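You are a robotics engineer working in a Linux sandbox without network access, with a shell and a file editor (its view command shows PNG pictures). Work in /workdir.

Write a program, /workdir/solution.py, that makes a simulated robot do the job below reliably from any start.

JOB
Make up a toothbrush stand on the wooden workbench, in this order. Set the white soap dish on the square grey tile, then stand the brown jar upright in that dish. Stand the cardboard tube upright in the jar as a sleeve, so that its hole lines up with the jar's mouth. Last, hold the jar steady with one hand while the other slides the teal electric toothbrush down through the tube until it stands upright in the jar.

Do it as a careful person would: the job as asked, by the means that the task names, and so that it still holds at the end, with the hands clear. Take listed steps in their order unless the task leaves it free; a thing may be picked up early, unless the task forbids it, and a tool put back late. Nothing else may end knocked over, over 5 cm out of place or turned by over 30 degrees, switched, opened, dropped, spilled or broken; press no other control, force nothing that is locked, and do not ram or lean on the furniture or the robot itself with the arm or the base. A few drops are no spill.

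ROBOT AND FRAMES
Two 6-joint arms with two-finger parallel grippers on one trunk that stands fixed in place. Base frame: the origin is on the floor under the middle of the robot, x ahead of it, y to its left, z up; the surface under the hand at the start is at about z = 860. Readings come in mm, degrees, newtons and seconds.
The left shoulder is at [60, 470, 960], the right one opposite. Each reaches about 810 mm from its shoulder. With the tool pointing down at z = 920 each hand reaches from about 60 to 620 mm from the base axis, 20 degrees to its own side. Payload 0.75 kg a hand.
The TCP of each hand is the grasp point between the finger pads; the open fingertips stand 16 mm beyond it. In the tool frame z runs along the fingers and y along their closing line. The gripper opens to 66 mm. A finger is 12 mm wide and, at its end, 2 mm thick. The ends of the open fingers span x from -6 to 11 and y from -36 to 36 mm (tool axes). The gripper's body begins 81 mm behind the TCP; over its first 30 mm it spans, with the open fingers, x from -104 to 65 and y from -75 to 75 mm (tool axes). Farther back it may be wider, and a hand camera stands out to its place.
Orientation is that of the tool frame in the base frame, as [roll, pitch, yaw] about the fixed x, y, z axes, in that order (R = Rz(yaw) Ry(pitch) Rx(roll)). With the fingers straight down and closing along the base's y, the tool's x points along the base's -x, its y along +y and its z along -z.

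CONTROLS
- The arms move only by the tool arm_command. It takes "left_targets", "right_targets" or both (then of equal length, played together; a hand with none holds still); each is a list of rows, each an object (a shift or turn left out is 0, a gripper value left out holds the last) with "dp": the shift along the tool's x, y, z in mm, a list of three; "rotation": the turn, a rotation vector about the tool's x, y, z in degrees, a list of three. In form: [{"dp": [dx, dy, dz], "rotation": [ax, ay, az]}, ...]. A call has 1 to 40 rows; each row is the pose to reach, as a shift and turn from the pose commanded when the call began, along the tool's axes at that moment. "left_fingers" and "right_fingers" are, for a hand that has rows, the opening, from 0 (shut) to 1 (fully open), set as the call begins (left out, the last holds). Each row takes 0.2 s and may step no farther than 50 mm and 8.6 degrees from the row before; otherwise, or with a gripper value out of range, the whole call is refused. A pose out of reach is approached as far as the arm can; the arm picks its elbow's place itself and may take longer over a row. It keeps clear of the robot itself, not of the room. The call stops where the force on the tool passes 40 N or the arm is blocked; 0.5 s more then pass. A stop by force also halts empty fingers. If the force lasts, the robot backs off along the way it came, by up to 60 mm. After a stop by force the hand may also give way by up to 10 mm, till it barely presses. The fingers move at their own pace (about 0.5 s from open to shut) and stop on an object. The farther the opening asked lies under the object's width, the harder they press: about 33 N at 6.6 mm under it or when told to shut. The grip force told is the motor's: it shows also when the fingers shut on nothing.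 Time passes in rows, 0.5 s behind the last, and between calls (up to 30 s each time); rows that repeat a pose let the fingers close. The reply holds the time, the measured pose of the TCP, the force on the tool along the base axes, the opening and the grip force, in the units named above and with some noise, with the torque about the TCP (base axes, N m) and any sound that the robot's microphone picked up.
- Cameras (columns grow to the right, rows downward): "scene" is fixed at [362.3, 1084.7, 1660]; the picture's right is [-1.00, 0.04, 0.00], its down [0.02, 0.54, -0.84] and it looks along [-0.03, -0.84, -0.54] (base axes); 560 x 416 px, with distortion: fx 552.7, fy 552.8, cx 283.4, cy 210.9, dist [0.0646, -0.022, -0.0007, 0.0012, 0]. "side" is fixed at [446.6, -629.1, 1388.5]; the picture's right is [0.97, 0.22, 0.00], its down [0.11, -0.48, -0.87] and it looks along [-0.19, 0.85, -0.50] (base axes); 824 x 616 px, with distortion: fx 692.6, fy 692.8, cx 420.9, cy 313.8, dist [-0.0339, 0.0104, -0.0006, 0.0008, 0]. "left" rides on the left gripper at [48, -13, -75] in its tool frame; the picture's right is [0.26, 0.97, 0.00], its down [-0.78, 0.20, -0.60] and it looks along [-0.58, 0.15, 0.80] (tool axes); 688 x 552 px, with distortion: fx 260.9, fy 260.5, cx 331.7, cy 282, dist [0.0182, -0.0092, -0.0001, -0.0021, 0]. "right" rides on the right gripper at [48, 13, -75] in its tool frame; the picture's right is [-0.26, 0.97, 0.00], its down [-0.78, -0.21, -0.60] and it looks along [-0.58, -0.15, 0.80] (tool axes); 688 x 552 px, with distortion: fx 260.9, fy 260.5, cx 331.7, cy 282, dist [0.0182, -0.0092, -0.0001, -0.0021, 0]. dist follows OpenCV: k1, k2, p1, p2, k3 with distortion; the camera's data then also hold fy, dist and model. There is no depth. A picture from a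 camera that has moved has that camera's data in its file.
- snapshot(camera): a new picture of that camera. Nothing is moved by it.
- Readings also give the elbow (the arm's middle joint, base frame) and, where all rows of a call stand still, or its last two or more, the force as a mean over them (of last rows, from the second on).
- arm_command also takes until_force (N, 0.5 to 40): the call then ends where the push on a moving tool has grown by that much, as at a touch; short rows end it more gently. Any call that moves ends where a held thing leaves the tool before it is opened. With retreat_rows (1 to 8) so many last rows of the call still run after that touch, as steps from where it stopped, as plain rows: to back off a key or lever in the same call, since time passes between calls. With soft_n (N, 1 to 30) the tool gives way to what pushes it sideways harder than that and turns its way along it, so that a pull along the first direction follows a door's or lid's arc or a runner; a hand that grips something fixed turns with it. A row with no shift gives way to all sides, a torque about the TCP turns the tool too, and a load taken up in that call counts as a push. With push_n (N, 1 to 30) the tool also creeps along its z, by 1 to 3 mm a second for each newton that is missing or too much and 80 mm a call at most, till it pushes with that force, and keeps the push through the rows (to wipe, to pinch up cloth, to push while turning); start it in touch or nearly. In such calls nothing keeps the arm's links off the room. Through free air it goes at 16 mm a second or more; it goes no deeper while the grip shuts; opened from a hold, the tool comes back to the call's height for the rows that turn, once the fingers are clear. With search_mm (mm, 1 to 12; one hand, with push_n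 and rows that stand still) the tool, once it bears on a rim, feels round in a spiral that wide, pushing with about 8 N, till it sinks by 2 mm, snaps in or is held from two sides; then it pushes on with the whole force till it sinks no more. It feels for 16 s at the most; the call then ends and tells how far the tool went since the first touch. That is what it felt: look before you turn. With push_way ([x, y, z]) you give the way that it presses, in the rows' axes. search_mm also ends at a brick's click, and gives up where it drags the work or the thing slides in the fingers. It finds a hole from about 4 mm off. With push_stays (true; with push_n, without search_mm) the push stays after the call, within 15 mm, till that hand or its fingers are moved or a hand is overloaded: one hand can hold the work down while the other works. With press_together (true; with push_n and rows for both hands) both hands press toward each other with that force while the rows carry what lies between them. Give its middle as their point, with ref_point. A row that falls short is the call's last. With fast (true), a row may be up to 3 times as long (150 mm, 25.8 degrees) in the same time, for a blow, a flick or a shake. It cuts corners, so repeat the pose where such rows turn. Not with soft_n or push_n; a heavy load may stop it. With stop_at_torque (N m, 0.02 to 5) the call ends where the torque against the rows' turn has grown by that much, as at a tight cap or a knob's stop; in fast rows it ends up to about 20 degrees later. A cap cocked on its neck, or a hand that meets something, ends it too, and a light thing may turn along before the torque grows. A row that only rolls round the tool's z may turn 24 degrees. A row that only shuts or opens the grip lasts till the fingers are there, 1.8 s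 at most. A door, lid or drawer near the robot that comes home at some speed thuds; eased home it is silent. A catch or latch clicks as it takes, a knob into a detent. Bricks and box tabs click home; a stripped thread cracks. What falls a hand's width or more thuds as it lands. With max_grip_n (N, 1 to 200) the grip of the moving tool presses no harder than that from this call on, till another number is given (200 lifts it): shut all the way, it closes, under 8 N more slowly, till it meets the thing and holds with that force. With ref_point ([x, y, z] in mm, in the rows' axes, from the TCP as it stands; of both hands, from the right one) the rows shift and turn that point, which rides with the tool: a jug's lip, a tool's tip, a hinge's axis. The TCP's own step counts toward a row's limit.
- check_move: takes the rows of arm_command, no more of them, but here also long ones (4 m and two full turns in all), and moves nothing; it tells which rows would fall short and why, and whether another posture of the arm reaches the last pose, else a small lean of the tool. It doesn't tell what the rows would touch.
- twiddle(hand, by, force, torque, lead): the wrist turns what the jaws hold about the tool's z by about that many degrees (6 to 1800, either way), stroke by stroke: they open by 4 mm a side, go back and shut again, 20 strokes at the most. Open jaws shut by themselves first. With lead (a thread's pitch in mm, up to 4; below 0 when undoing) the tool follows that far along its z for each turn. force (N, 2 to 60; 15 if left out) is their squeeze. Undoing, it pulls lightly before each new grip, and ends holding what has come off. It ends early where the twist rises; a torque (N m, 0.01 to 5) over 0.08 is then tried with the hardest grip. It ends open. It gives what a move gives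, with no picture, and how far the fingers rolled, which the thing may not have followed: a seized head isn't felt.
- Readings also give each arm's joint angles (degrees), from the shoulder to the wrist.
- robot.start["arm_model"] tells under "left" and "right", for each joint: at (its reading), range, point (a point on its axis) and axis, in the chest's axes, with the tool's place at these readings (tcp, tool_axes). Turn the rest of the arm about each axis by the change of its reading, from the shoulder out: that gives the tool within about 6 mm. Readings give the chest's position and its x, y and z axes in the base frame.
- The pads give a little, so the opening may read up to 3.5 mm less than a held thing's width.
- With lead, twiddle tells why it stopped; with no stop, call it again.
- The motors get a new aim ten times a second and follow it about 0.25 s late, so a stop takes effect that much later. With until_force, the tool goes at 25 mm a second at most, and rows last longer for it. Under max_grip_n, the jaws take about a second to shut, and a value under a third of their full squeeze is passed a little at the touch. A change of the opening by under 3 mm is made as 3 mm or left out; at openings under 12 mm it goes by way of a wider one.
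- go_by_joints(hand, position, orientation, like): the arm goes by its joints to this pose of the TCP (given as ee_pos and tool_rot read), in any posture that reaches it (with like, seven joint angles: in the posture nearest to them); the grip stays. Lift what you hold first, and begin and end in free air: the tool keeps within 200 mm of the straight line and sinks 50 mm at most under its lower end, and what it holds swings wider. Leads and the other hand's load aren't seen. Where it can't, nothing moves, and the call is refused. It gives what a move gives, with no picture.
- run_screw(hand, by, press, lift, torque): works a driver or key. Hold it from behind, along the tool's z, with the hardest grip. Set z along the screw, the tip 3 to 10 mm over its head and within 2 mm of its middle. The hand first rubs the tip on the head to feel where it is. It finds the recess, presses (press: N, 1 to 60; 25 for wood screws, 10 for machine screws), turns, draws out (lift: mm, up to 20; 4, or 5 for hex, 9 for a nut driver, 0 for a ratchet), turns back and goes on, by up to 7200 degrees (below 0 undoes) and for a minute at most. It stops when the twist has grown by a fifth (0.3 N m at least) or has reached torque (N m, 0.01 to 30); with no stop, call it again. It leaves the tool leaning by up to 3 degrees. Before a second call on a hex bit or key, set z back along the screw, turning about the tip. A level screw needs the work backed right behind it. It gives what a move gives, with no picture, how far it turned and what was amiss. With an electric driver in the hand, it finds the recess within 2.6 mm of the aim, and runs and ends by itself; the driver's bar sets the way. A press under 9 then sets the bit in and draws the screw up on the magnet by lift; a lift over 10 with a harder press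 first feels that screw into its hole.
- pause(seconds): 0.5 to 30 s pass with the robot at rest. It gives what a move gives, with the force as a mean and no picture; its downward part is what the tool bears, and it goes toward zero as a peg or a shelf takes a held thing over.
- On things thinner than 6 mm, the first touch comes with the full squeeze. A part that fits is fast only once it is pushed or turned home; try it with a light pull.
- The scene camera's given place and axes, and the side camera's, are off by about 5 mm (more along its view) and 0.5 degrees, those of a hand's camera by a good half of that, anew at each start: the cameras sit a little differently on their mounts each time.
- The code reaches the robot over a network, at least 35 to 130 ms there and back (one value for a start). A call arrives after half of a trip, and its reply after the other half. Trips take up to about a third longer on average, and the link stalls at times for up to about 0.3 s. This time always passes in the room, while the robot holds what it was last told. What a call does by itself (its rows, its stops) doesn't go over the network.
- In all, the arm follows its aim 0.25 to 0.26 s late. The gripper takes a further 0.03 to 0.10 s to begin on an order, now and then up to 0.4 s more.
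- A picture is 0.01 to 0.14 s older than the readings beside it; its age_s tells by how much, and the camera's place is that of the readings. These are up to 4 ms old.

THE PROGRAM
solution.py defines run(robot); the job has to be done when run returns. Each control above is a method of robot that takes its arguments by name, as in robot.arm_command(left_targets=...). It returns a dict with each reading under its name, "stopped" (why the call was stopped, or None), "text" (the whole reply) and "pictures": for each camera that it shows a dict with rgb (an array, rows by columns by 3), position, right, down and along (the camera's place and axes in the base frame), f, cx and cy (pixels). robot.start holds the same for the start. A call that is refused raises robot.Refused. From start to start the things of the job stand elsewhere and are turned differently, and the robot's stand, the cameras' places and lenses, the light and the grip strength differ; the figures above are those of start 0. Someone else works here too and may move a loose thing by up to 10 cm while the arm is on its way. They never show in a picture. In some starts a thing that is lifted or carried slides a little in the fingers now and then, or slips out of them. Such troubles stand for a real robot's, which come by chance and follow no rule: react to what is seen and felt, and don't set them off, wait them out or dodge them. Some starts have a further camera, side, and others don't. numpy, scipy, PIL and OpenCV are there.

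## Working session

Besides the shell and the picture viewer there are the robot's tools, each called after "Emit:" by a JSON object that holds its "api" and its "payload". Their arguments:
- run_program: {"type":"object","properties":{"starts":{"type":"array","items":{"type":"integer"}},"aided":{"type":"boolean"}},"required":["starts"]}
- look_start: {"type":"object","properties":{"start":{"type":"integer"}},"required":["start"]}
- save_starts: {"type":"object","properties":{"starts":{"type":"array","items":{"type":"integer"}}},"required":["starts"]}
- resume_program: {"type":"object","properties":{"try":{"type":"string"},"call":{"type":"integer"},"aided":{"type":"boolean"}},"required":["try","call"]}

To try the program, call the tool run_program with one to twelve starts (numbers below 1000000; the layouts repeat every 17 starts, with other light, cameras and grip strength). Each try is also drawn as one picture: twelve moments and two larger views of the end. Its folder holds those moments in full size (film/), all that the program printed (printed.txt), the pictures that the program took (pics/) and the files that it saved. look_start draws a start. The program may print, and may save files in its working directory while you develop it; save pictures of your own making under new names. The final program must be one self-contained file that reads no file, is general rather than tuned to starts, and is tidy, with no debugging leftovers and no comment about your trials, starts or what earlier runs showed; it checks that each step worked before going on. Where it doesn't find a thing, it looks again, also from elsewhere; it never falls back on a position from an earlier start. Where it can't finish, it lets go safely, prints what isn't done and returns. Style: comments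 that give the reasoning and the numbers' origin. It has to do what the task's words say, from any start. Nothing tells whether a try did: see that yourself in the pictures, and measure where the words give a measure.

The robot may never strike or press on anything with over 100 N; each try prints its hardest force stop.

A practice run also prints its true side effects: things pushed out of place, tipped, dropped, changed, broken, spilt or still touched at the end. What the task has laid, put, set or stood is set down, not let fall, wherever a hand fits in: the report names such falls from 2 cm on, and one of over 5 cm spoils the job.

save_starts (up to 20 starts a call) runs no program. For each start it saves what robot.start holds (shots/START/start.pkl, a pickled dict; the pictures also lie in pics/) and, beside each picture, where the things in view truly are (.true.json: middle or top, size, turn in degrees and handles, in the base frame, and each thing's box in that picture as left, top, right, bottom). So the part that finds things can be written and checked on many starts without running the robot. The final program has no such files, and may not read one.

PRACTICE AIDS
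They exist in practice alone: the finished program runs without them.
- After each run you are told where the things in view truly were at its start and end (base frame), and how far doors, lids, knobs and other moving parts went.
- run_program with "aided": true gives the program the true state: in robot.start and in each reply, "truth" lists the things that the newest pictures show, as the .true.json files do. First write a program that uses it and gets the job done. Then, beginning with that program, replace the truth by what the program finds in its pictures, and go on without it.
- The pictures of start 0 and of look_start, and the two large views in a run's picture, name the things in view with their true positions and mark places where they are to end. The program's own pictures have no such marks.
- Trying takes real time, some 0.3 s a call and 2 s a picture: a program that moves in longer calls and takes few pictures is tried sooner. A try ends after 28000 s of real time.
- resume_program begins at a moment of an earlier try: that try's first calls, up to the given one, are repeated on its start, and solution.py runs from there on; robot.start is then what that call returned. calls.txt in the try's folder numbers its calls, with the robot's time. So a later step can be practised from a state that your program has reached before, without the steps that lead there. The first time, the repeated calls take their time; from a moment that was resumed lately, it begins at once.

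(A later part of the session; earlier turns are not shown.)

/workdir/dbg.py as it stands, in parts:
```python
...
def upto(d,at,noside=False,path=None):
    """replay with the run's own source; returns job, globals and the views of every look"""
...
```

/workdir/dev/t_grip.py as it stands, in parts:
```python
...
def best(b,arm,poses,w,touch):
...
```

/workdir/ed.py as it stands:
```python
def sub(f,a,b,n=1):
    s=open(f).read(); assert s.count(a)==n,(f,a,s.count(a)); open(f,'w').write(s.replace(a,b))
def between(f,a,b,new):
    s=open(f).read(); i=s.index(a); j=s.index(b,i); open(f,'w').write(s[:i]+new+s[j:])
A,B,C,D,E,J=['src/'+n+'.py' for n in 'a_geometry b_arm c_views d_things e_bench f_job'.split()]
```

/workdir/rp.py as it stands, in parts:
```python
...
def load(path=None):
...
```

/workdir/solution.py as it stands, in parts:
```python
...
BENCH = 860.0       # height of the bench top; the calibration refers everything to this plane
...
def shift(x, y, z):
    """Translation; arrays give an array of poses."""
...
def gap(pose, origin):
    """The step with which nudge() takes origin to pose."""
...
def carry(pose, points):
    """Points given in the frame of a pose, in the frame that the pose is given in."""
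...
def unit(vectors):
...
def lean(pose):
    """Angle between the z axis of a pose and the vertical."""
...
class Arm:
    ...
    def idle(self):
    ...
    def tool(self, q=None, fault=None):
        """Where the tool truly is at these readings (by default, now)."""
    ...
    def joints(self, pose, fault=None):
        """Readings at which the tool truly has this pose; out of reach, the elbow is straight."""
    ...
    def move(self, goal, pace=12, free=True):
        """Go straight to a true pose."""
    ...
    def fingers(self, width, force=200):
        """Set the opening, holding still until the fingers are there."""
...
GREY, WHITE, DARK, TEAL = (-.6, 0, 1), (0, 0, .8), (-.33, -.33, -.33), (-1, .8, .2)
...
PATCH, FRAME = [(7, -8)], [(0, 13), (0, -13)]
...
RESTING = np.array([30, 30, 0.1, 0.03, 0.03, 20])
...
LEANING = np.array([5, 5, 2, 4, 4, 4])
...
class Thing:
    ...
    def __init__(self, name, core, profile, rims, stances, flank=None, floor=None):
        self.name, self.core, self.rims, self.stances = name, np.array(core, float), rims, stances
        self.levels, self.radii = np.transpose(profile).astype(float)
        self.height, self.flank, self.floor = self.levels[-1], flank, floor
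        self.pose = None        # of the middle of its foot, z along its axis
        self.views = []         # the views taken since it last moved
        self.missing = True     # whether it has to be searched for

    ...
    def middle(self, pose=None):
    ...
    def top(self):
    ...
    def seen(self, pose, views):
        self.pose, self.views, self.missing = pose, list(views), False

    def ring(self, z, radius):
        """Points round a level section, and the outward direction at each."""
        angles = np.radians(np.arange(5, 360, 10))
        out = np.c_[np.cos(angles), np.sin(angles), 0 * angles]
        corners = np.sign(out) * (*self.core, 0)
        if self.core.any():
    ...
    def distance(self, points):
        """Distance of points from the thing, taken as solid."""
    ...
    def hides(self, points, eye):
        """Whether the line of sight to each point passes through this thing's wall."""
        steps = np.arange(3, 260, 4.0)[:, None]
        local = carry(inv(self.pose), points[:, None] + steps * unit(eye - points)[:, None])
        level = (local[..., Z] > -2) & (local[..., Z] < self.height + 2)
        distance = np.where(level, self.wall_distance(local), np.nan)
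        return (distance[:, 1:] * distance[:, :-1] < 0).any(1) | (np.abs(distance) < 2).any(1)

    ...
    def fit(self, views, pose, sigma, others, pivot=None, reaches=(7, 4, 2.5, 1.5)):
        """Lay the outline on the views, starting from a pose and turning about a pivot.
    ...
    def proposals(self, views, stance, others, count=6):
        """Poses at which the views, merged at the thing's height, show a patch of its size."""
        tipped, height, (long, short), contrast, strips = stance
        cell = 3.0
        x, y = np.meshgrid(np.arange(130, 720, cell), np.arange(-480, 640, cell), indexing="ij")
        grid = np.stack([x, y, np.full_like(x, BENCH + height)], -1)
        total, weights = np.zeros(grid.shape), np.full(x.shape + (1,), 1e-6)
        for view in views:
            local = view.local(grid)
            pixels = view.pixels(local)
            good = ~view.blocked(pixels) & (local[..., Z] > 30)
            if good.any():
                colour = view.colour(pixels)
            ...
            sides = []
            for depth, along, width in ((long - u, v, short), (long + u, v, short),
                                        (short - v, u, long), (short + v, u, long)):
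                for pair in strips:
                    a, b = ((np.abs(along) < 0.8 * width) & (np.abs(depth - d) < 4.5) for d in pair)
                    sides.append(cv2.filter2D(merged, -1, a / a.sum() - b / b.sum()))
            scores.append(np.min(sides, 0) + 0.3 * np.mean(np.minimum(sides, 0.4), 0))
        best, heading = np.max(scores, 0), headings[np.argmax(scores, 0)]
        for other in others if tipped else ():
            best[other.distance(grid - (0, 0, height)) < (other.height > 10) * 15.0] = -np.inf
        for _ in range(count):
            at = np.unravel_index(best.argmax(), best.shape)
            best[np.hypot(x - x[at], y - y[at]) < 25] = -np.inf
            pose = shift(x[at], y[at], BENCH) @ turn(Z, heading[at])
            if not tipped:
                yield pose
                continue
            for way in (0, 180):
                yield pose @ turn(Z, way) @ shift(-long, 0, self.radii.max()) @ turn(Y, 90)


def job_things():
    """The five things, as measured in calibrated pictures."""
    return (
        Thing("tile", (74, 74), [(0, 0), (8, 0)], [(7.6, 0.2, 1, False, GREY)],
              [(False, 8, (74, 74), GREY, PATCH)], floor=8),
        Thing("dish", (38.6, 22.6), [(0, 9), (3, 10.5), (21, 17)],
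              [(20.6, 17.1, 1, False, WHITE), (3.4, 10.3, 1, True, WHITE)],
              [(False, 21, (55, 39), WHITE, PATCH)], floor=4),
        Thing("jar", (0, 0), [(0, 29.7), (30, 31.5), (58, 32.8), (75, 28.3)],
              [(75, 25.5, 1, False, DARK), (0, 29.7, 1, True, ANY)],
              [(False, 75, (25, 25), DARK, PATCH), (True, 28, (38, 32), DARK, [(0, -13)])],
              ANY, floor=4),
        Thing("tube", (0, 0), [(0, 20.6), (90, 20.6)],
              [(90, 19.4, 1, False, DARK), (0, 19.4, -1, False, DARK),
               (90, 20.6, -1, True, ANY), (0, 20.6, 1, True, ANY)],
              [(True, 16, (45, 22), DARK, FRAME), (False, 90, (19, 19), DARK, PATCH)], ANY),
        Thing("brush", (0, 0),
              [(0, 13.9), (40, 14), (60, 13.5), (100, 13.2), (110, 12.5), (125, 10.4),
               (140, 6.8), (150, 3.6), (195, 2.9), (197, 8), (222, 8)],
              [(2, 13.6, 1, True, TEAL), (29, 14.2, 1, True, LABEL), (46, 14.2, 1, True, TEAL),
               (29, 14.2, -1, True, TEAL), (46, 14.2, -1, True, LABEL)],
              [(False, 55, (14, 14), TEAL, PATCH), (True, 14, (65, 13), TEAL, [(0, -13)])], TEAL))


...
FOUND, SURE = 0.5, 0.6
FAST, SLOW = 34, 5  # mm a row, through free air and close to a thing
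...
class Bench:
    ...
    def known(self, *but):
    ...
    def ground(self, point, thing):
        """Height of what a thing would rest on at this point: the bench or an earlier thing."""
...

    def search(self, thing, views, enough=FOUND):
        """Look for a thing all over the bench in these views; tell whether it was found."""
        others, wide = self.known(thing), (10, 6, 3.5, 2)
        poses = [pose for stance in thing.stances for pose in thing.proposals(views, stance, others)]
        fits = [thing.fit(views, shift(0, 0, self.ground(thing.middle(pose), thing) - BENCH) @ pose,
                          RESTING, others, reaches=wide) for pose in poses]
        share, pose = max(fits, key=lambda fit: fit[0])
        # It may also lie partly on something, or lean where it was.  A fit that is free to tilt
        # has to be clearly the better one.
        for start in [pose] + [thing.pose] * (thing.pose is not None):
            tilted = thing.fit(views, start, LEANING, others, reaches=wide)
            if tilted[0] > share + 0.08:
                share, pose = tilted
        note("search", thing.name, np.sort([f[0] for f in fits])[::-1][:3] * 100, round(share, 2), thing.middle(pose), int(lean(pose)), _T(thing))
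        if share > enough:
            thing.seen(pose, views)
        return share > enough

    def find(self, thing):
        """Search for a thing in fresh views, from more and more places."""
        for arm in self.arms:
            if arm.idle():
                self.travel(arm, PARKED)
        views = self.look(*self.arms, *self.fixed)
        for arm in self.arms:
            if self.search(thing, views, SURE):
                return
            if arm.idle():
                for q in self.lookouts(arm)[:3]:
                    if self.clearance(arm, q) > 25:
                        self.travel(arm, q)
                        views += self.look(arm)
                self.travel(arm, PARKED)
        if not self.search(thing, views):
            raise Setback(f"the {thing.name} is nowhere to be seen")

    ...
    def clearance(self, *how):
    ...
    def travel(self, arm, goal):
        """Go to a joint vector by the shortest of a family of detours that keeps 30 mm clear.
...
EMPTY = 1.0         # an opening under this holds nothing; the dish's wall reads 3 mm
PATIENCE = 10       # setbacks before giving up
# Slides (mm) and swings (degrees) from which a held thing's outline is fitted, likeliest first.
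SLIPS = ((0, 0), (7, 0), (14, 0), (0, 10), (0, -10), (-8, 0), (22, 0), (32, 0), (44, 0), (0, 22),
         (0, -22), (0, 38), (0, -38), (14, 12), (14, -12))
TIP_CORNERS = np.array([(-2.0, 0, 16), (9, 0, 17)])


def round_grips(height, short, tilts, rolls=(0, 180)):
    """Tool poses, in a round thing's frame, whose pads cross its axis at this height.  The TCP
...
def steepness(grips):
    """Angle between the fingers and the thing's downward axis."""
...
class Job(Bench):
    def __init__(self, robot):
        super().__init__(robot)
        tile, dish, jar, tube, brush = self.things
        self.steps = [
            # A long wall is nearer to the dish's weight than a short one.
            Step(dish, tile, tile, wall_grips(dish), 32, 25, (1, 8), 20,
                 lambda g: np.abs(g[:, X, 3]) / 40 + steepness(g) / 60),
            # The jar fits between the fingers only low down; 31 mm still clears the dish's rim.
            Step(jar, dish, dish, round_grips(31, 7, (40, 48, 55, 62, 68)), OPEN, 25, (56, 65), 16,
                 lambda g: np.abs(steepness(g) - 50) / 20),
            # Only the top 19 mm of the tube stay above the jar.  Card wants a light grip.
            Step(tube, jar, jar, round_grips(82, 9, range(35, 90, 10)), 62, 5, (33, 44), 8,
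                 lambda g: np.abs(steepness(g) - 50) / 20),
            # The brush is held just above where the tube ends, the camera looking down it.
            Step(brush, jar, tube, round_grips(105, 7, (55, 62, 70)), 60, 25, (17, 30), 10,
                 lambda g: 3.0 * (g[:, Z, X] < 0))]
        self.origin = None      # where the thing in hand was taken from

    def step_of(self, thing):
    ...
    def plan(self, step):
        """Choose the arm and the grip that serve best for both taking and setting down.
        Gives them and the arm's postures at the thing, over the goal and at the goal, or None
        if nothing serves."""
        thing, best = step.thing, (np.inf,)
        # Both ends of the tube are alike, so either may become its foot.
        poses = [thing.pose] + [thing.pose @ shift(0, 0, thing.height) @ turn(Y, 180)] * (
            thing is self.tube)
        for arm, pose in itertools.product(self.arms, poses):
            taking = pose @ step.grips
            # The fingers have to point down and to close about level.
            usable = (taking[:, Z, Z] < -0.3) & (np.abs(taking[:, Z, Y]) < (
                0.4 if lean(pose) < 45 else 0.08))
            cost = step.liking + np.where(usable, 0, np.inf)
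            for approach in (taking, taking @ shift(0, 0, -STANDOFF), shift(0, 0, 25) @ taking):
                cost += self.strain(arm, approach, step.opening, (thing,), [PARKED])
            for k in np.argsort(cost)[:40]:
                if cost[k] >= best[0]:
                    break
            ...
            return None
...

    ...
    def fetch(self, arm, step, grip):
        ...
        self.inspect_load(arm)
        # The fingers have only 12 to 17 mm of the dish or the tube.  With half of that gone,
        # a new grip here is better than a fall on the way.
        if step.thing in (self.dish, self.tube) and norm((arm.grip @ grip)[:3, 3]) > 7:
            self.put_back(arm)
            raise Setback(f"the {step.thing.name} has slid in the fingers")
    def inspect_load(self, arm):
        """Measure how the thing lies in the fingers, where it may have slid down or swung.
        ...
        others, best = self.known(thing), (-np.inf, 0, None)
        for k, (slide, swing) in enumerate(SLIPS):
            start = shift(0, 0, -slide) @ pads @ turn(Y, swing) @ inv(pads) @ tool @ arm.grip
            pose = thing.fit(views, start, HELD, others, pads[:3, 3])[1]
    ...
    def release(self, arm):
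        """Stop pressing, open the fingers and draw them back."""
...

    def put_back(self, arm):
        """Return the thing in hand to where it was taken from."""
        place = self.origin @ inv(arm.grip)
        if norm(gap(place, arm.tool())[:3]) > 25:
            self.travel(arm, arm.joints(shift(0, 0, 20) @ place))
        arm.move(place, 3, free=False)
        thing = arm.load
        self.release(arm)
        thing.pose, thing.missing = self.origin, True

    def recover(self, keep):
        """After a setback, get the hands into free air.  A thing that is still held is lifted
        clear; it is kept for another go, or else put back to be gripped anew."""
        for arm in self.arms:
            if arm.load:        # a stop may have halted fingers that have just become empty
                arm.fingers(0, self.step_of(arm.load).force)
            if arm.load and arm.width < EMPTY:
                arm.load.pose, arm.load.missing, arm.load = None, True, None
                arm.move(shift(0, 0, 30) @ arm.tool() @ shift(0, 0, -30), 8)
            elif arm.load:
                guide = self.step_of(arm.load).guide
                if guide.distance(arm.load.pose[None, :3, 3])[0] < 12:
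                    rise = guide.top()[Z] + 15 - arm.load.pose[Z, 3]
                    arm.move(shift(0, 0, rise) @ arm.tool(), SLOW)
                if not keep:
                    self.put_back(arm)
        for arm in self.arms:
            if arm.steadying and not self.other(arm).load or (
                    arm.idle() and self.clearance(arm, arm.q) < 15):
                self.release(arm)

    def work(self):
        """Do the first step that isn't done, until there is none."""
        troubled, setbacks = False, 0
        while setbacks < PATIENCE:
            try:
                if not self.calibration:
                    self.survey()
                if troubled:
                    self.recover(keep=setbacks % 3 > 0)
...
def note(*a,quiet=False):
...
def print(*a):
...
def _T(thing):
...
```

```bash
cd /workdir && python - <<'EOF'
from ed import *
sub(D,'''        steps = np.arange(3, 260, 4.0)[:, None]
        local = carry(inv(self.pose), points[:, None] + steps * unit(eye - points)[:, None])
''','''        sight, length = unit(eye - points), norm(eye - points, axis=1, keepdims=True)
        nearest = ((self.middle() - points) * sight).sum(1, keepdims=True)
        steps = np.clip(nearest + np.arange(-120, 121, 4.0), 3, length)
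        local = carry(inv(self.pose), points[:, None] + steps[..., None] * sight[:, None])
''')
sub(D,'''        self.views = []         # the views taken since it last moved
''','''        self.place = None       # where its middle was last known to be
        self.views = []         # the views taken since it last moved
''')
sub(D,'''        self.pose, self.views, self.missing = pose, list(views), False
''','''        self.pose, self.views, self.missing = pose, list(views), False
        self.place = self.middle()

    def strayed(self, points):
        """Level distance from its last known place."""
        return 0 * points[..., X] if self.place is None else norm((points - self.place)[..., :2], axis=-1)
''')
sub(D,'np.arange(130, 720, cell), np.arange(-480, 640, cell)','np.arange(130, 680, cell), np.arange(-480, 640, cell)')
sub(D,'''        for other in others if tipped else ():
''','''        best[(x < 190) | (x > 620) | (self.strayed(grid) > 400)] = -np.inf
        for other in others if tipped else ():
''')
sub(D,'''            for way in (0, 180):
''','''            # A patch doesn't tell the ends apart, and a stubby one not even the sides.
            for way in range(0, 360, 180 if long > 1.5 * short else 45):
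''')
sub(D,'(True, 28, (38, 32), DARK, [(0, -13)])','(True, 24, (38, 32), DARK, FRAME)')
between(E,'    def search(self','    def find(self','''    def search(self, thing, views, enough=FOUND):
        """Look for a thing all over the bench in these views; tell whether it was found."""
        others, wide, fits = self.known(thing), (10, 6, 3.5, 2), []

        def attempt(start, sigma, doubt):
            share, pose = thing.fit(views, start, sigma, others, reaches=wide)
            # Nobody moves a thing by over 100 mm, and it seldom rolls much farther.
            far = max(thing.strayed(thing.middle(pose)) - 100, 0) / 1500
            fits.append((share - doubt - far, doubt, pose))
            fits.sort(key=lambda fit: -fit[0])

        # Its usual stance comes first; any other needs better proof.
        for k, stance in enumerate(thing.stances):
            if not fits or fits[0][0] < SURE:
                for pose in thing.proposals(views, stance, others):
                    rise = self.ground(thing.middle(pose), thing) - BENCH
                    attempt(shift(0, 0, rise) @ pose, RESTING, 0.1 * k)
        # It may also lie partly on something, or lean where it was.  A fit that is free to tilt
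        # has to be clearly the better one.
        for _, doubt, pose in fits[:3] + [(0, 0, thing.pose)] * (thing.pose is not None):
            attempt(pose, LEANING, doubt + 0.08)
        score, _, pose = fits[0]
        note("search", thing.name, np.array([f[0] for f in fits])[:4] * 100, round(score, 2), thing.middle(pose), int(lean(pose)), _T(thing))
        if score > enough:
            thing.seen(pose, views)
        return score > enough

''')
between(J,'# Slides (mm)','TIP_CORNERS','''# Slides (mm) and swings (degrees) from which a held thing's outline is fitted, likeliest first.
# They lie about one capture range of the fit apart.
SLIPS = sorted(itertools.product((0, 7, -8, 14, 22, 32, 44, 58, 72, 86, 100),
                                 (0, 10, -10, 22, -22, 36, -36, 52, -52)),
               key=lambda slip: abs(slip[0]) + 1.5 * abs(slip[1]))
''')
sub(J,'''        for k, (slide, swing) in enumerate(SLIPS):
''','''        for k, (slide, swing) in enumerate(slip for slip in SLIPS if slip[0] < thing.height / 2):
''')
sub(J,'''        # The fingers have only 12 to 17 mm of the dish or the tube.  With half of that gone,
        # a new grip here is better than a fall on the way.
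        if step.thing in (self.dish, self.tube) and norm((arm.grip @ grip)[:3, 3]) > 7:
''','''        # The fingers have only 12 to 17 mm of the dish or the tube.  After a slide of half that,
        # a new grip here is better than a fall on the way.
        if norm((arm.grip @ grip)[:3, 3]) > 7:
''')
sub(J,'''round_grips(105, 7, (55, 62, 70)), 60, 25, (17, 30), 10,
                 lambda g: 3.0 * (g[:, Z, X] < 0))]''','''round_grips(105, 7, (55, 62, 70, 80, 90)), 60, 25, (17, 30), 10,
                 lambda g: 3.0 * (g[:, Z, X] < 0) + 2.0 * (steepness(g) > 75))]''')
sub(J,'''            usable = (taking[:, Z, Z] < -0.3)''','''            usable = (taking[:, Z, Z] < -0.3)''')
between(J,'    def put_back(self','    def work(self','''    def put_back(self, arm):
        """Return the thing in hand to where it was taken from.  It is lowered until the hand
        stalls, in case it hangs lower than is thought."""
        thing, place = arm.load, self.origin @ inv(arm.grip)
        if norm(gap(place, arm.tool())[:2]) > 25:
            height = max(20, gap(arm.tool(), place)[Z])
            self.travel(arm, arm.joints(shift(0, 0, height) @ place))
        for height in np.r_[np.arange(gap(arm.tool(), place)[Z] - 12, 4, -12), 0]:
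            arm.move(shift(0, 0, height) @ place, 3, free=False)
            if gap(arm.tool(), place)[Z] > height + 6:
                break
        self.release(arm)
        thing.pose, thing.place, thing.missing = self.origin, thing.middle(self.origin), True

    def recover(self, keep):
        """After a setback, get the hands into free air.  A thing that is still held is lifted
        clear; it is kept for another go, or else put back to be gripped anew."""
        for arm in filter(lambda arm: arm.load, self.arms):
            thing, step = arm.load, self.step_of(arm.load)
            arm.fingers(0, step.force)      # a stop may have halted fingers that are now empty
            if arm.width < EMPTY:
                thing.place, thing.pose, thing.missing, arm.load = thing.middle(), None, True, None
                arm.move(shift(0, 0, 40) @ arm.tool(), 8)
                continue
            try:
                self.inspect_load(arm)
            except Setback:
                keep = False
            if step.guide.distance(thing.pose[None, :3, 3])[0] < 12:
                rise = step.guide.top()[Z] + 15 - thing.pose[Z, 3]
                arm.move(shift(0, 0, rise) @ arm.tool(), SLOW)
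            if not keep:
                self.put_back(arm)
        for arm in self.arms:
            if arm.steadying and not self.other(arm).load or (
                    arm.idle() and self.clearance(arm, arm.q) < 15):
                self.release(arm)

''')
EOF
cat > t35.py <<'E'
from dbg import *
job,g,looks,R=upto('runs/017_start66',111,path='runs/017_start66/solution.py')
i,V,P=looks[-1]; old=job
g=rp.load(); g['note']=lambda *a,**k:print(*a); globals().update(g)
job=Job(R)
for a,b in zip(job.things,old.things): a.pose=b.pose
for W in (V,V[:3]):
    job.jar.pose=None; job.jar.place=np.array([342,16,975.]); t=__import__('time').time(); job.search(job.jar,W); print(__import__('time').time()-t)
E
python t35.py; python t18.py 0 | cut -c1-100 | head -4
```

```text
search jar [67.  55.9 44.6 31.4] 0.67 [344.9 -90.7 890.9] 88 
2.742438316345215
search jar [64.2 62.7 40.3 39.5] 0.64 [345.1 -91.4 892.8] 89 
2.3219640254974365
0 [432. 163.] dish 1.1 l 42 | jar 0.3 l 48 | tube 1.1 l 54 | brush 0.2 l 70 | hold 1.5 63 e0.0 | 2.9
2 [301. 162.] dish 1.0 l 21 | jar 0.6 l 54 | tube 1.0 l 54 | brush 0.1 l 70 | hold 0.5 63 e0.2 | 2.0
4 [355. 124.] dish 0.8 l 14 | jar 0.5 r 48 | tube 0.7 l 54 | brush 0.2 l 70 | hold 0.4 63 e0.0 | 2.2
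6 [402. 173.] dish 0.9 l 21 | jar 5.1 l 61 | tube 1.0 l 54 | brush 0.3 l 61 | hold 1.6 63 e0.0 | 3.1
```

```bash
cd /workdir && cat mk.sh && wc -l src/*.py dev/*.py && cat dev/drops.py dev/inject.py dev/note.py dev/log.py dev/noside.py && ls runs | tail -8
```

```text
#!/bin/bash
# mk.sh [extra dev files...]
cd /workdir; cat src/[a-f]_*.py dev/note.py dev/log.py "$@" > solution.py; python -m py_compile solution.py
   97 src/a_geometry.py
  201 src/b_arm.py
  261 src/c_views.py
  258 src/d_things.py
  252 src/e_bench.py
  427 src/f_job.py
   66 dev/base0.py
    1 dev/drops.py
   17 dev/inject.py
   31 dev/log.py
    5 dev/noside.py
   11 dev/note.py
   13 dev/survey.py
   29 dev/t_grip.py
   13 dev/t_ins.py
 1682 total
DROPS=['brush','tube','jar','brush','tube']

# ---- development only: own fault injection (let go in mid-carry) to practise recovery
_follow = Arm.follow
_state = {}
def follow(self, path, pace, free=True):
    if not _state:
        rng = np.random.default_rng(int(abs(sum(_G[0].start['right_ee_pos']) + sum(_G[0].start['left_contact_force']) * 7) * 10))
        _state.update(name=str(rng.choice(DROPS)), part=rng.uniform(0.05, 0.9), done=False)
    if self.load and self.load.name == _state['name'] and not _state['done'] and pace == 0.7 * FAST:
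        _state['done'] = True
        full = np.vstack([self.q, path]); full = np.vstack([np.linspace(a, b, 11)[1:] for a, b in zip(full, full[1:])])
        _follow(self, full[:1 + int(len(full) * _state['part'])], pace, free)
        note('INJECT', self.load.name, round(_state['part'], 2), self.load.middle())
        self.fingers(66); self.fingers(66)
        raise Setback('injected drop of the ' + self.load.name)
    _follow(self, path, pace, free)
Arm.follow = follow

_NOTES=[]
def note(*a,quiet=False):
    s=' '.join(str(np.round(x,1)) if isinstance(x,np.ndarray) else str(x) for x in a)
    _NOTES.append(f'#{len(_G[0].log) if _G else 0} '+s)
_G=[]
_print=print
def print(*a):
    note('!!',*a); _print(*a)
def _T(thing):
    return ('T', _G[0].truth.get(thing.name)) if _G and _G[0].truth else ''


# ---- development wrapper: logs every reply; can replay an earlier log up to a call first
import pickle, time, traceback
_run = run
class _Log:
    def __init__(s, robot):
        s._r = robot; s.Refused = robot.Refused; s.old = []
        if globals().get('RESUME'): s.old = pickle.load(open('/workdir/runs/%s/log.pkl' % RESUME[0], 'rb'))[:RESUME[1] + 1]
        s.start = s.old[0][2] if s.old else robot.start
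        s.log = [('start', {}, s.start)]; s.truth = {}; s.keep(s.start)
    def keep(s, r):
        for t in r.get('truth', []):
            for k, n in dict(tile='spare floor tile',dish='soap dish',jar='refill jar',tube='cardboard roll core',brush='electric toothbrush').items():
                if t['name'] == n: s.truth[k] = [int(v) for v in t['centre'] + [t['tilt']]]
    def __getattr__(s, name):
        def call(**k):
            if len(s.log) < len(s.old):
                n, k, r = s.old[len(s.log)]; assert n == name, (len(s.log), n, name)
            else:
                try: r = getattr(s._r, name)(**k)
                except s.Refused as e: s.log.append((name, k, {'refused': str(e)})); raise
            s.log.append((name, k, r)); s.keep(r); return r
        return call
def run(robot):
    np.set_printoptions(suppress=True, precision=1, linewidth=200)
    g = _Log(robot); _G.append(g)
    try: _run(g)
    except Exception: _print(traceback.format_exc()[-900:])
    finally:
        import resource; note('rss', resource.getrusage(0).ru_maxrss // 1000, 'cpu', int(time.process_time())); pickle.dump(g.log, open('log.pkl', 'wb')); open('notes.txt', 'w').write('\n'.join(_NOTES)+'\n')

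_init = Bench.__init__
def init(self, robot):
    _init(self, robot); self.fixed = ['scene']
Bench.__init__ = init
016_start59
016_start60
017_start61
017_start62
017_start63
017_start64
017_start65
017_start66
```

```bash
cd /workdir && cat src/a_geometry.py src/b_arm.py
```

```text
"""Make up a toothbrush stand: dish on tile, jar in dish, tube in jar, brush through tube.

The read pose of a hand is degrees off, while the fits of this job leave 2 to 5 mm.  So the
program first locates every picture on the bench by the wood's grain, and learns from that what
is wrong with each arm's readings.  The things are found by laying their outlines over several
located pictures.  Each is looked at again before it is gripped, in the fingers, and after it is
set down.

Units are mm and degrees; a pose is a 4 x 4 matrix in the base frame.
"""
import copy
import functools
import itertools

import cv2
import numpy as np
from numpy.linalg import inv, norm
from scipy.spatial.transform import Rotation

BENCH = 860.0       # height of the bench top; the calibration refers everything to this plane
OPEN = 66.0         # widest opening of the fingers
X, Y, Z = 0, 1, 2


class Setback(Exception):
    """A step went wrong in a way that a fresh look and another attempt may mend."""


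# --------------------------------------------------------------------------------- geometry

def turn(axis, degrees):
    """Rotation about a coordinate axis; an array of angles gives an array of poses."""
    angle = np.radians(degrees)
    pose = np.tile(np.eye(4), np.shape(angle) + (1, 1))
    i, j = (axis + 1) % 3, (axis + 2) % 3
    pose[..., i, i] = pose[..., j, j] = np.cos(angle)
    pose[..., j, i], pose[..., i, j] = np.sin(angle), -np.sin(angle)
    return pose


def shift(x, y, z):
    """Translation; arrays give an array of poses."""
    offset = np.stack(np.broadcast_arrays(x, y, z), -1)
    pose = np.tile(np.eye(4), offset.shape[:-1] + (1, 1))
    pose[..., :3, 3] = offset
    return pose


def nudge(pose, step):
    """The pose shifted by step[:3] and turned in place by the rotation vector step[3:]."""
    out = pose.copy()
    out[:3, 3] += step[:3]
    out[:3, :3] = Rotation.from_rotvec(step[3:], degrees=True).as_matrix() @ pose[:3, :3]
    return out


def gap(pose, origin):
    """The step with which nudge() takes origin to pose."""
    rotation = Rotation.from_matrix(pose[:3, :3] @ origin[:3, :3].T)
    return np.r_[pose[:3, 3] - origin[:3, 3], rotation.as_rotvec(degrees=True)]


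def carry(pose, points):
    """Points given in the frame of a pose, in the frame that the pose is given in."""
    return points @ np.swapaxes(pose[..., :3, :3], -1, -2) + pose[..., None, :3, 3]


def unit(vectors):
    return vectors / np.maximum(norm(vectors, axis=-1, keepdims=True), 1e-9)


def lean(pose):
    """Angle between the z axis of a pose and the vertical."""
    return np.degrees(np.arccos(np.clip(pose[..., Z, Z], -1, 1)))


def attitude(heading, tilt, roll=0.0):
    """Fingers tilted from straight down towards a heading.  They close level at a roll of 0
    (camera below them) and of 180 (camera above them)."""
    return turn(Z, heading) @ turn(Y, 180 - np.asarray(tilt)) @ turn(Z, roll)


def combinations(*choices):
    """Every combination of the choices, as one array for each."""
    return np.transpose(list(itertools.product(*choices)))


def rigid(axes, position):
    """Pose from rounded axes (the rows) and a position."""
    pose = shift(*position)
    pose[:3, :3] = Rotation.from_matrix(np.transpose(axes)).as_matrix()
    return pose


def camera_pose(picture):
    return rigid([picture["right"], picture["down"], picture["along"]], picture["position"])


# ------------------------------------------------------------------------------------- arms

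# Links and joint ranges, worked out from the robot's arm_model.  The three wrist axes meet.
UPPER_ARM, FOREARM, HAND = 305.87, 300.0, 199.8
RISE = 78.77        # elevation of the upper arm at a shoulder reading of 0
# The wrist is kept bent one way, so that a pose has one posture and no path crosses a
# singularity.  The elbow is kept well bent: friction reads as a force of 12.5 N over the sine
# of half its bend, which passes the 40 N that stop a move at readings under 48 degrees.
LOWEST = np.array([-100.0, -100.0, 51.0, -170.0, 12.0, -171.0])
HIGHEST = np.array([120.0, 67.0, 172.0, 170.0, 122.0, 171.0])
# How far an arm may differ from its model (one sigma): six joint zeros, place and tilt of the
# shoulder, place and tilt of the tool, two link lengths, sag of shoulder and elbow.
FAULT_SIGMA = np.r_[1, 1, 1, 2, 2, 3, 4, 4, 3, .3, .3, .3, .7, .7, .7, .2, .2, .2, 1, 1, .3, .3]
PARKED = np.array([10.0, -35.0, 100.0, 0.0, 100.0, 10.0])   # drawn in beside the trunk


def wrist_reach(q):
    """Level distance from shoulder to wrist, which sets the weight on the shoulder."""
    return (UPPER_ARM * np.cos(np.radians(RISE - q[..., 1]))
            + FOREARM * np.sin(np.radians(q[..., 1] + q[..., 2])))


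class Arm:
    """Kinematics and motion of one arm.  Joint vectors q are in terms of the readings."""

    def __init__(self, robot, name):
        self.robot, self.name = robot, name
        self.side = 1 if name == "right" else -1
        self.shoulder = shift(60, -470 * self.side, 960)
        self.fault = np.zeros(len(FAULT_SIGMA))
        self.lag_bias = np.zeros((2, 6))
        self.load = self.grip = None        # the thing in the fingers; its pose in the tool
        self.steadying = False              # whether the fingers hold a thing where it stands
        self.read(robot.start)
        self.aim = self.q.copy()            # the joints as last commanded
        self.given_mount = inv(self.read_pose) @ camera_pose(robot.start["pictures"][name])
        self.mount = self.given_mount       # the camera on the tool, refined from the fingers

    def read(self, reply):
        turned = Rotation.from_euler("xyz", reply[self.name + "_tool_rot"], degrees=True)
        self.read_pose = rigid(turned.as_matrix().T, reply[self.name + "_ee_pos"])
        self.q = self.joints(self.read_pose, 0 * self.fault)
        self.width = reply[self.name + "_gripper_width"]
        self.squeezing = reply[self.name + "_gripper_force"] > 1.5      # at rest it reads 0.1 N
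        if self.load:
            self.load.pose = self.tool() @ self.grip

    def idle(self):
        return not (self.load or self.steadying)

    @staticmethod
    def zeros(q, fault):
        """What has to be added to the readings to give the true joint angles."""
        offset = np.zeros(np.shape(q)) + fault[:6]
        offset[..., 1] += fault[20] * wrist_reach(q) / 400
        offset[..., 2] += fault[21] * np.sin(np.radians(q[..., 1] + q[..., 2]))
        return offset

    def frames(self, q, fault):
        """Poses of elbow, wrist and tool."""
        a = np.moveaxis(q + self.zeros(q, fault), -1, 0)
        elbow = (nudge(self.shoulder, fault[6:12]) @ turn(Z, self.side * a[0])
                 @ turn(Y, a[1] - RISE) @ shift(UPPER_ARM + fault[18], 0, 0))
        wrist = elbow @ turn(Y, a[2] + RISE - 90) @ shift(FOREARM + fault[19], 0, 0)
        tool = wrist @ turn(X, self.side * a[3]) @ turn(Y, a[4]) @ turn(X, self.side * a[5])
        return elbow, wrist, tool @ turn(Y, 90) @ nudge(shift(0, 0, HAND), fault[12:18])

    def tool(self, q=None, fault=None):
        """Where the tool truly is at these readings (by default, now)."""
        return self.frames(self.q if q is None else q, self.fault if fault is None else fault)[2]

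    def joints(self, pose, fault=None):
        """Readings at which the tool truly has this pose; out of reach, the elbow is straight."""
        fault = self.fault if fault is None else fault
        wrist = (inv(nudge(self.shoulder, fault[6:12])) @ pose
                 @ inv(nudge(shift(0, 0, HAND), fault[12:18])) @ turn(Y, -90))
        x, y, z = np.moveaxis(wrist[..., :3, 3], -1, 0)
        a, b = UPPER_ARM + fault[18], FOREARM + fault[19]
        bend = np.arccos(np.clip((x * x + y * y + z * z - a * a - b * b) / (2 * a * b), -1, 1))
        rise = np.arctan2(z, np.hypot(x, y)) + np.arctan2(b * np.sin(bend), a + b * np.cos(bend))
        yaw, rise, bend = np.degrees([np.arctan2(y, x), rise, bend])
        m = turn(Y, rise - bend) @ turn(Z, -yaw) @ wrist
        twist, pitch, roll = np.degrees([np.arctan2(m[..., 1, 0], -m[..., 2, 0]),
                                         np.arccos(np.clip(m[..., 0, 0], -1, 1)),
                                         np.arctan2(m[..., 0, 1], m[..., 0, 2])])
        q = np.stack([self.side * yaw, RISE - rise, bend + 90 - RISE,
                      self.side * twist, pitch, self.side * roll], -1)
        return q - self.zeros(q - self.zeros(q, fault), fault)

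    def spheres(self, q, width):
        """Centres and radii of spheres that enclose the arm; the first eight are the fingers.
        The sizes follow the gripper's given extents and its outline in the pictures."""
        hand = [(x, s * (width / 2 + y), z, r) for s in (-1, 1) for x, y, z, r in
                ((4, 1, 10, 7), (3, 5, -9, 11), (2, 11, -31, 18), (0, 19, -60, 27))]
        hand += [(0, -44, -104, 35), (0, 0, -104, 35), (0, 44, -104, 35),
                 (48, 13 * self.side, -86, 22), (-42, 0, -116, 26), (-76, 0, -122, 37),
                 (0, 0, -152, 40), (0, 0, -200, 42)]
        hand = np.array(hand, float)
        elbow, wrist, tool = self.frames(q, self.fault)
        links = [carry(frame, np.outer(np.arange(-55, -300, -55), (1, 0, 0)))
                 for frame in (wrist, elbow)]
        return (np.concatenate([carry(tool, hand[:, :3])] + links, -2),
                np.r_[hand[:, 3], [40] * 10])

    def lag(self, q, rising):
        """How far each joint stops short of its command, for a rising or a falling reading.
        This is friction and sag, measured on the arm; at shoulder and elbow it grows with the
        weight that they bear."""
        reach = wrist_reach(q) / 100
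        forearm = np.sin(np.radians(q[1] + q[2]))
        up = np.array([.15, .5 - .16 * reach, -.25 + .5 * forearm, .3, .05, .2])
        down = np.array([-.2, -.35 - .52 * reach, -.8 * forearm, -.25, -.4, -.2])
        return np.where(rising, up + self.lag_bias[1], down + self.lag_bias[0])

    def command(self, aims, **options):
        """Send joint vectors as rows, forty to a call."""
        for first in range(0, len(aims), 40):
            part = aims[first:first + 40]
            steps = [gap(pose, np.eye(4)) for pose in
                     inv(self.tool(self.aim, 0 * self.fault)) @ self.tool(part, 0 * self.fault)]
            rows = [{"dp": step[:3].tolist(), "rotation": step[3:].tolist()} for step in steps]
            reply = self.robot.arm_command(**{self.name + "_targets": rows}, **options)
            self.read(reply)
            self.aim = part[-1]
            if reply["stopped"]:
                self.resume()
                raise Setback(f"the {self.name} arm {reply['stopped'][:90]}")

    def resume(self, raised=0.0):
        """Rows count from the commanded pose, which is unknown at the start and after a stop.
        A move by joints, to where the arm is or a little higher, makes it known."""
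        self.aim = self.q - raised * np.eye(6)[1]
        pose = self.tool(self.aim, 0 * self.fault)
        angles = Rotation.from_matrix(pose[:3, :3]).as_euler("xyz", degrees=True)
        try:
            self.read(self.robot.go_by_joints(
                hand=self.name, position=pose[:3, 3].tolist(), orientation=angles.tolist(),
                like=np.insert(self.aim, 2, 0.0).tolist()))
        except self.robot.Refused:
            self.aim = self.q.copy()    # nothing has moved, and a stop leaves the command here

    def follow(self, path, pace, free=True):
        """Run through joint vectors at up to `pace` mm a row, easing in and out.  Each joint
        is led by its lag; moves in free air also teach what that lag is today."""
        path = np.vstack([self.q, path])
        path = np.vstack([np.linspace(a, b, 6)[1:] for a, b in zip(path, path[1:])])
        path = np.vstack([self.q, path])
        poses = self.tool(path)
        steps = np.array([gap(b, a) for a, b in zip(poses, poses[1:])])
        # A degree counts as 5 mm, which keeps a row of 36 mm under the limit of 8.6 degrees.
        lengths = np.max([norm(steps[:, :3], axis=1), 5 * norm(steps[:, 3:], axis=1),
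                          4 * np.abs(np.diff(path, axis=0)).max(1)], 0)
        along = np.r_[0, np.cumsum(lengths + 1e-6)]
        count = int(along[-1] / pace) + 4
        speed = np.minimum(np.minimum(np.arange(count), np.arange(count)[::-1]) + 1, 4)
        marks = np.cumsum(speed) / speed.sum() * along[-1]
        # A lead beyond any friction is the arm pressing on something; that is given up.
        lag = np.clip(self.aim - self.q, self.lag(self.q, False) - 0.2, self.lag(self.q, True) + 0.2)
        held, aims = self.q.copy(), []
        rising, led = np.zeros(6, bool), np.zeros(6, bool)
        for q in np.transpose([np.interp(marks, along, joint) for joint in path.T]):
            moves = np.abs(q - held) > 0.04
            rising, held = np.where(moves, q > held, rising), np.where(moves, q, held)
            lag, led = np.where(moves, self.lag(q, rising), lag), led | moves
            aims.append(held + lag)
        self.command(np.array(aims))
        if free:
            self.lag_bias[rising.astype(int), range(6)] += 0.6 * led * (held - self.q)
            self.lag_bias = self.lag_bias.clip(-0.6, 0.6)

    def line(self, start, goal):
        """Joint vectors that take the tool straight from one pose to another."""
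        step = gap(goal, start)
        parts = np.linspace(0, 1, 2 + int(max(norm(step[:3]) / 10, norm(step[3:]) / 3)))
        return self.joints(np.array([nudge(start, step * part) for part in parts[1:]]))

    def move(self, goal, pace=12, free=True):
        """Go straight to a true pose."""
        path = self.line(self.tool(), goal)
        if not within_range(path, slack=2).all():
            raise Setback(f"the {self.name} arm can't reach")
        self.follow(path, pace, free)

    def settle(self, goal, tolerance=1.0):
        """Move to a pose, then work off what friction has left of the way."""
        self.move(goal)
        for _ in range(4):
            if norm(gap(goal, self.tool())[:3]) < tolerance:
                break
            self.move(goal)

    def fingers(self, width, force=200):
        """Set the opening, holding still until the fingers are there."""
        self.command(np.tile(self.aim, (5, 1)), max_grip_n=force,
                     **{self.name + "_fingers": float(np.clip(width / OPEN, 0, 1))})


def within_range(q, slack=0.0):
    return ((q > LOWEST - slack) & (q < HIGHEST + slack)).all(-1)
```

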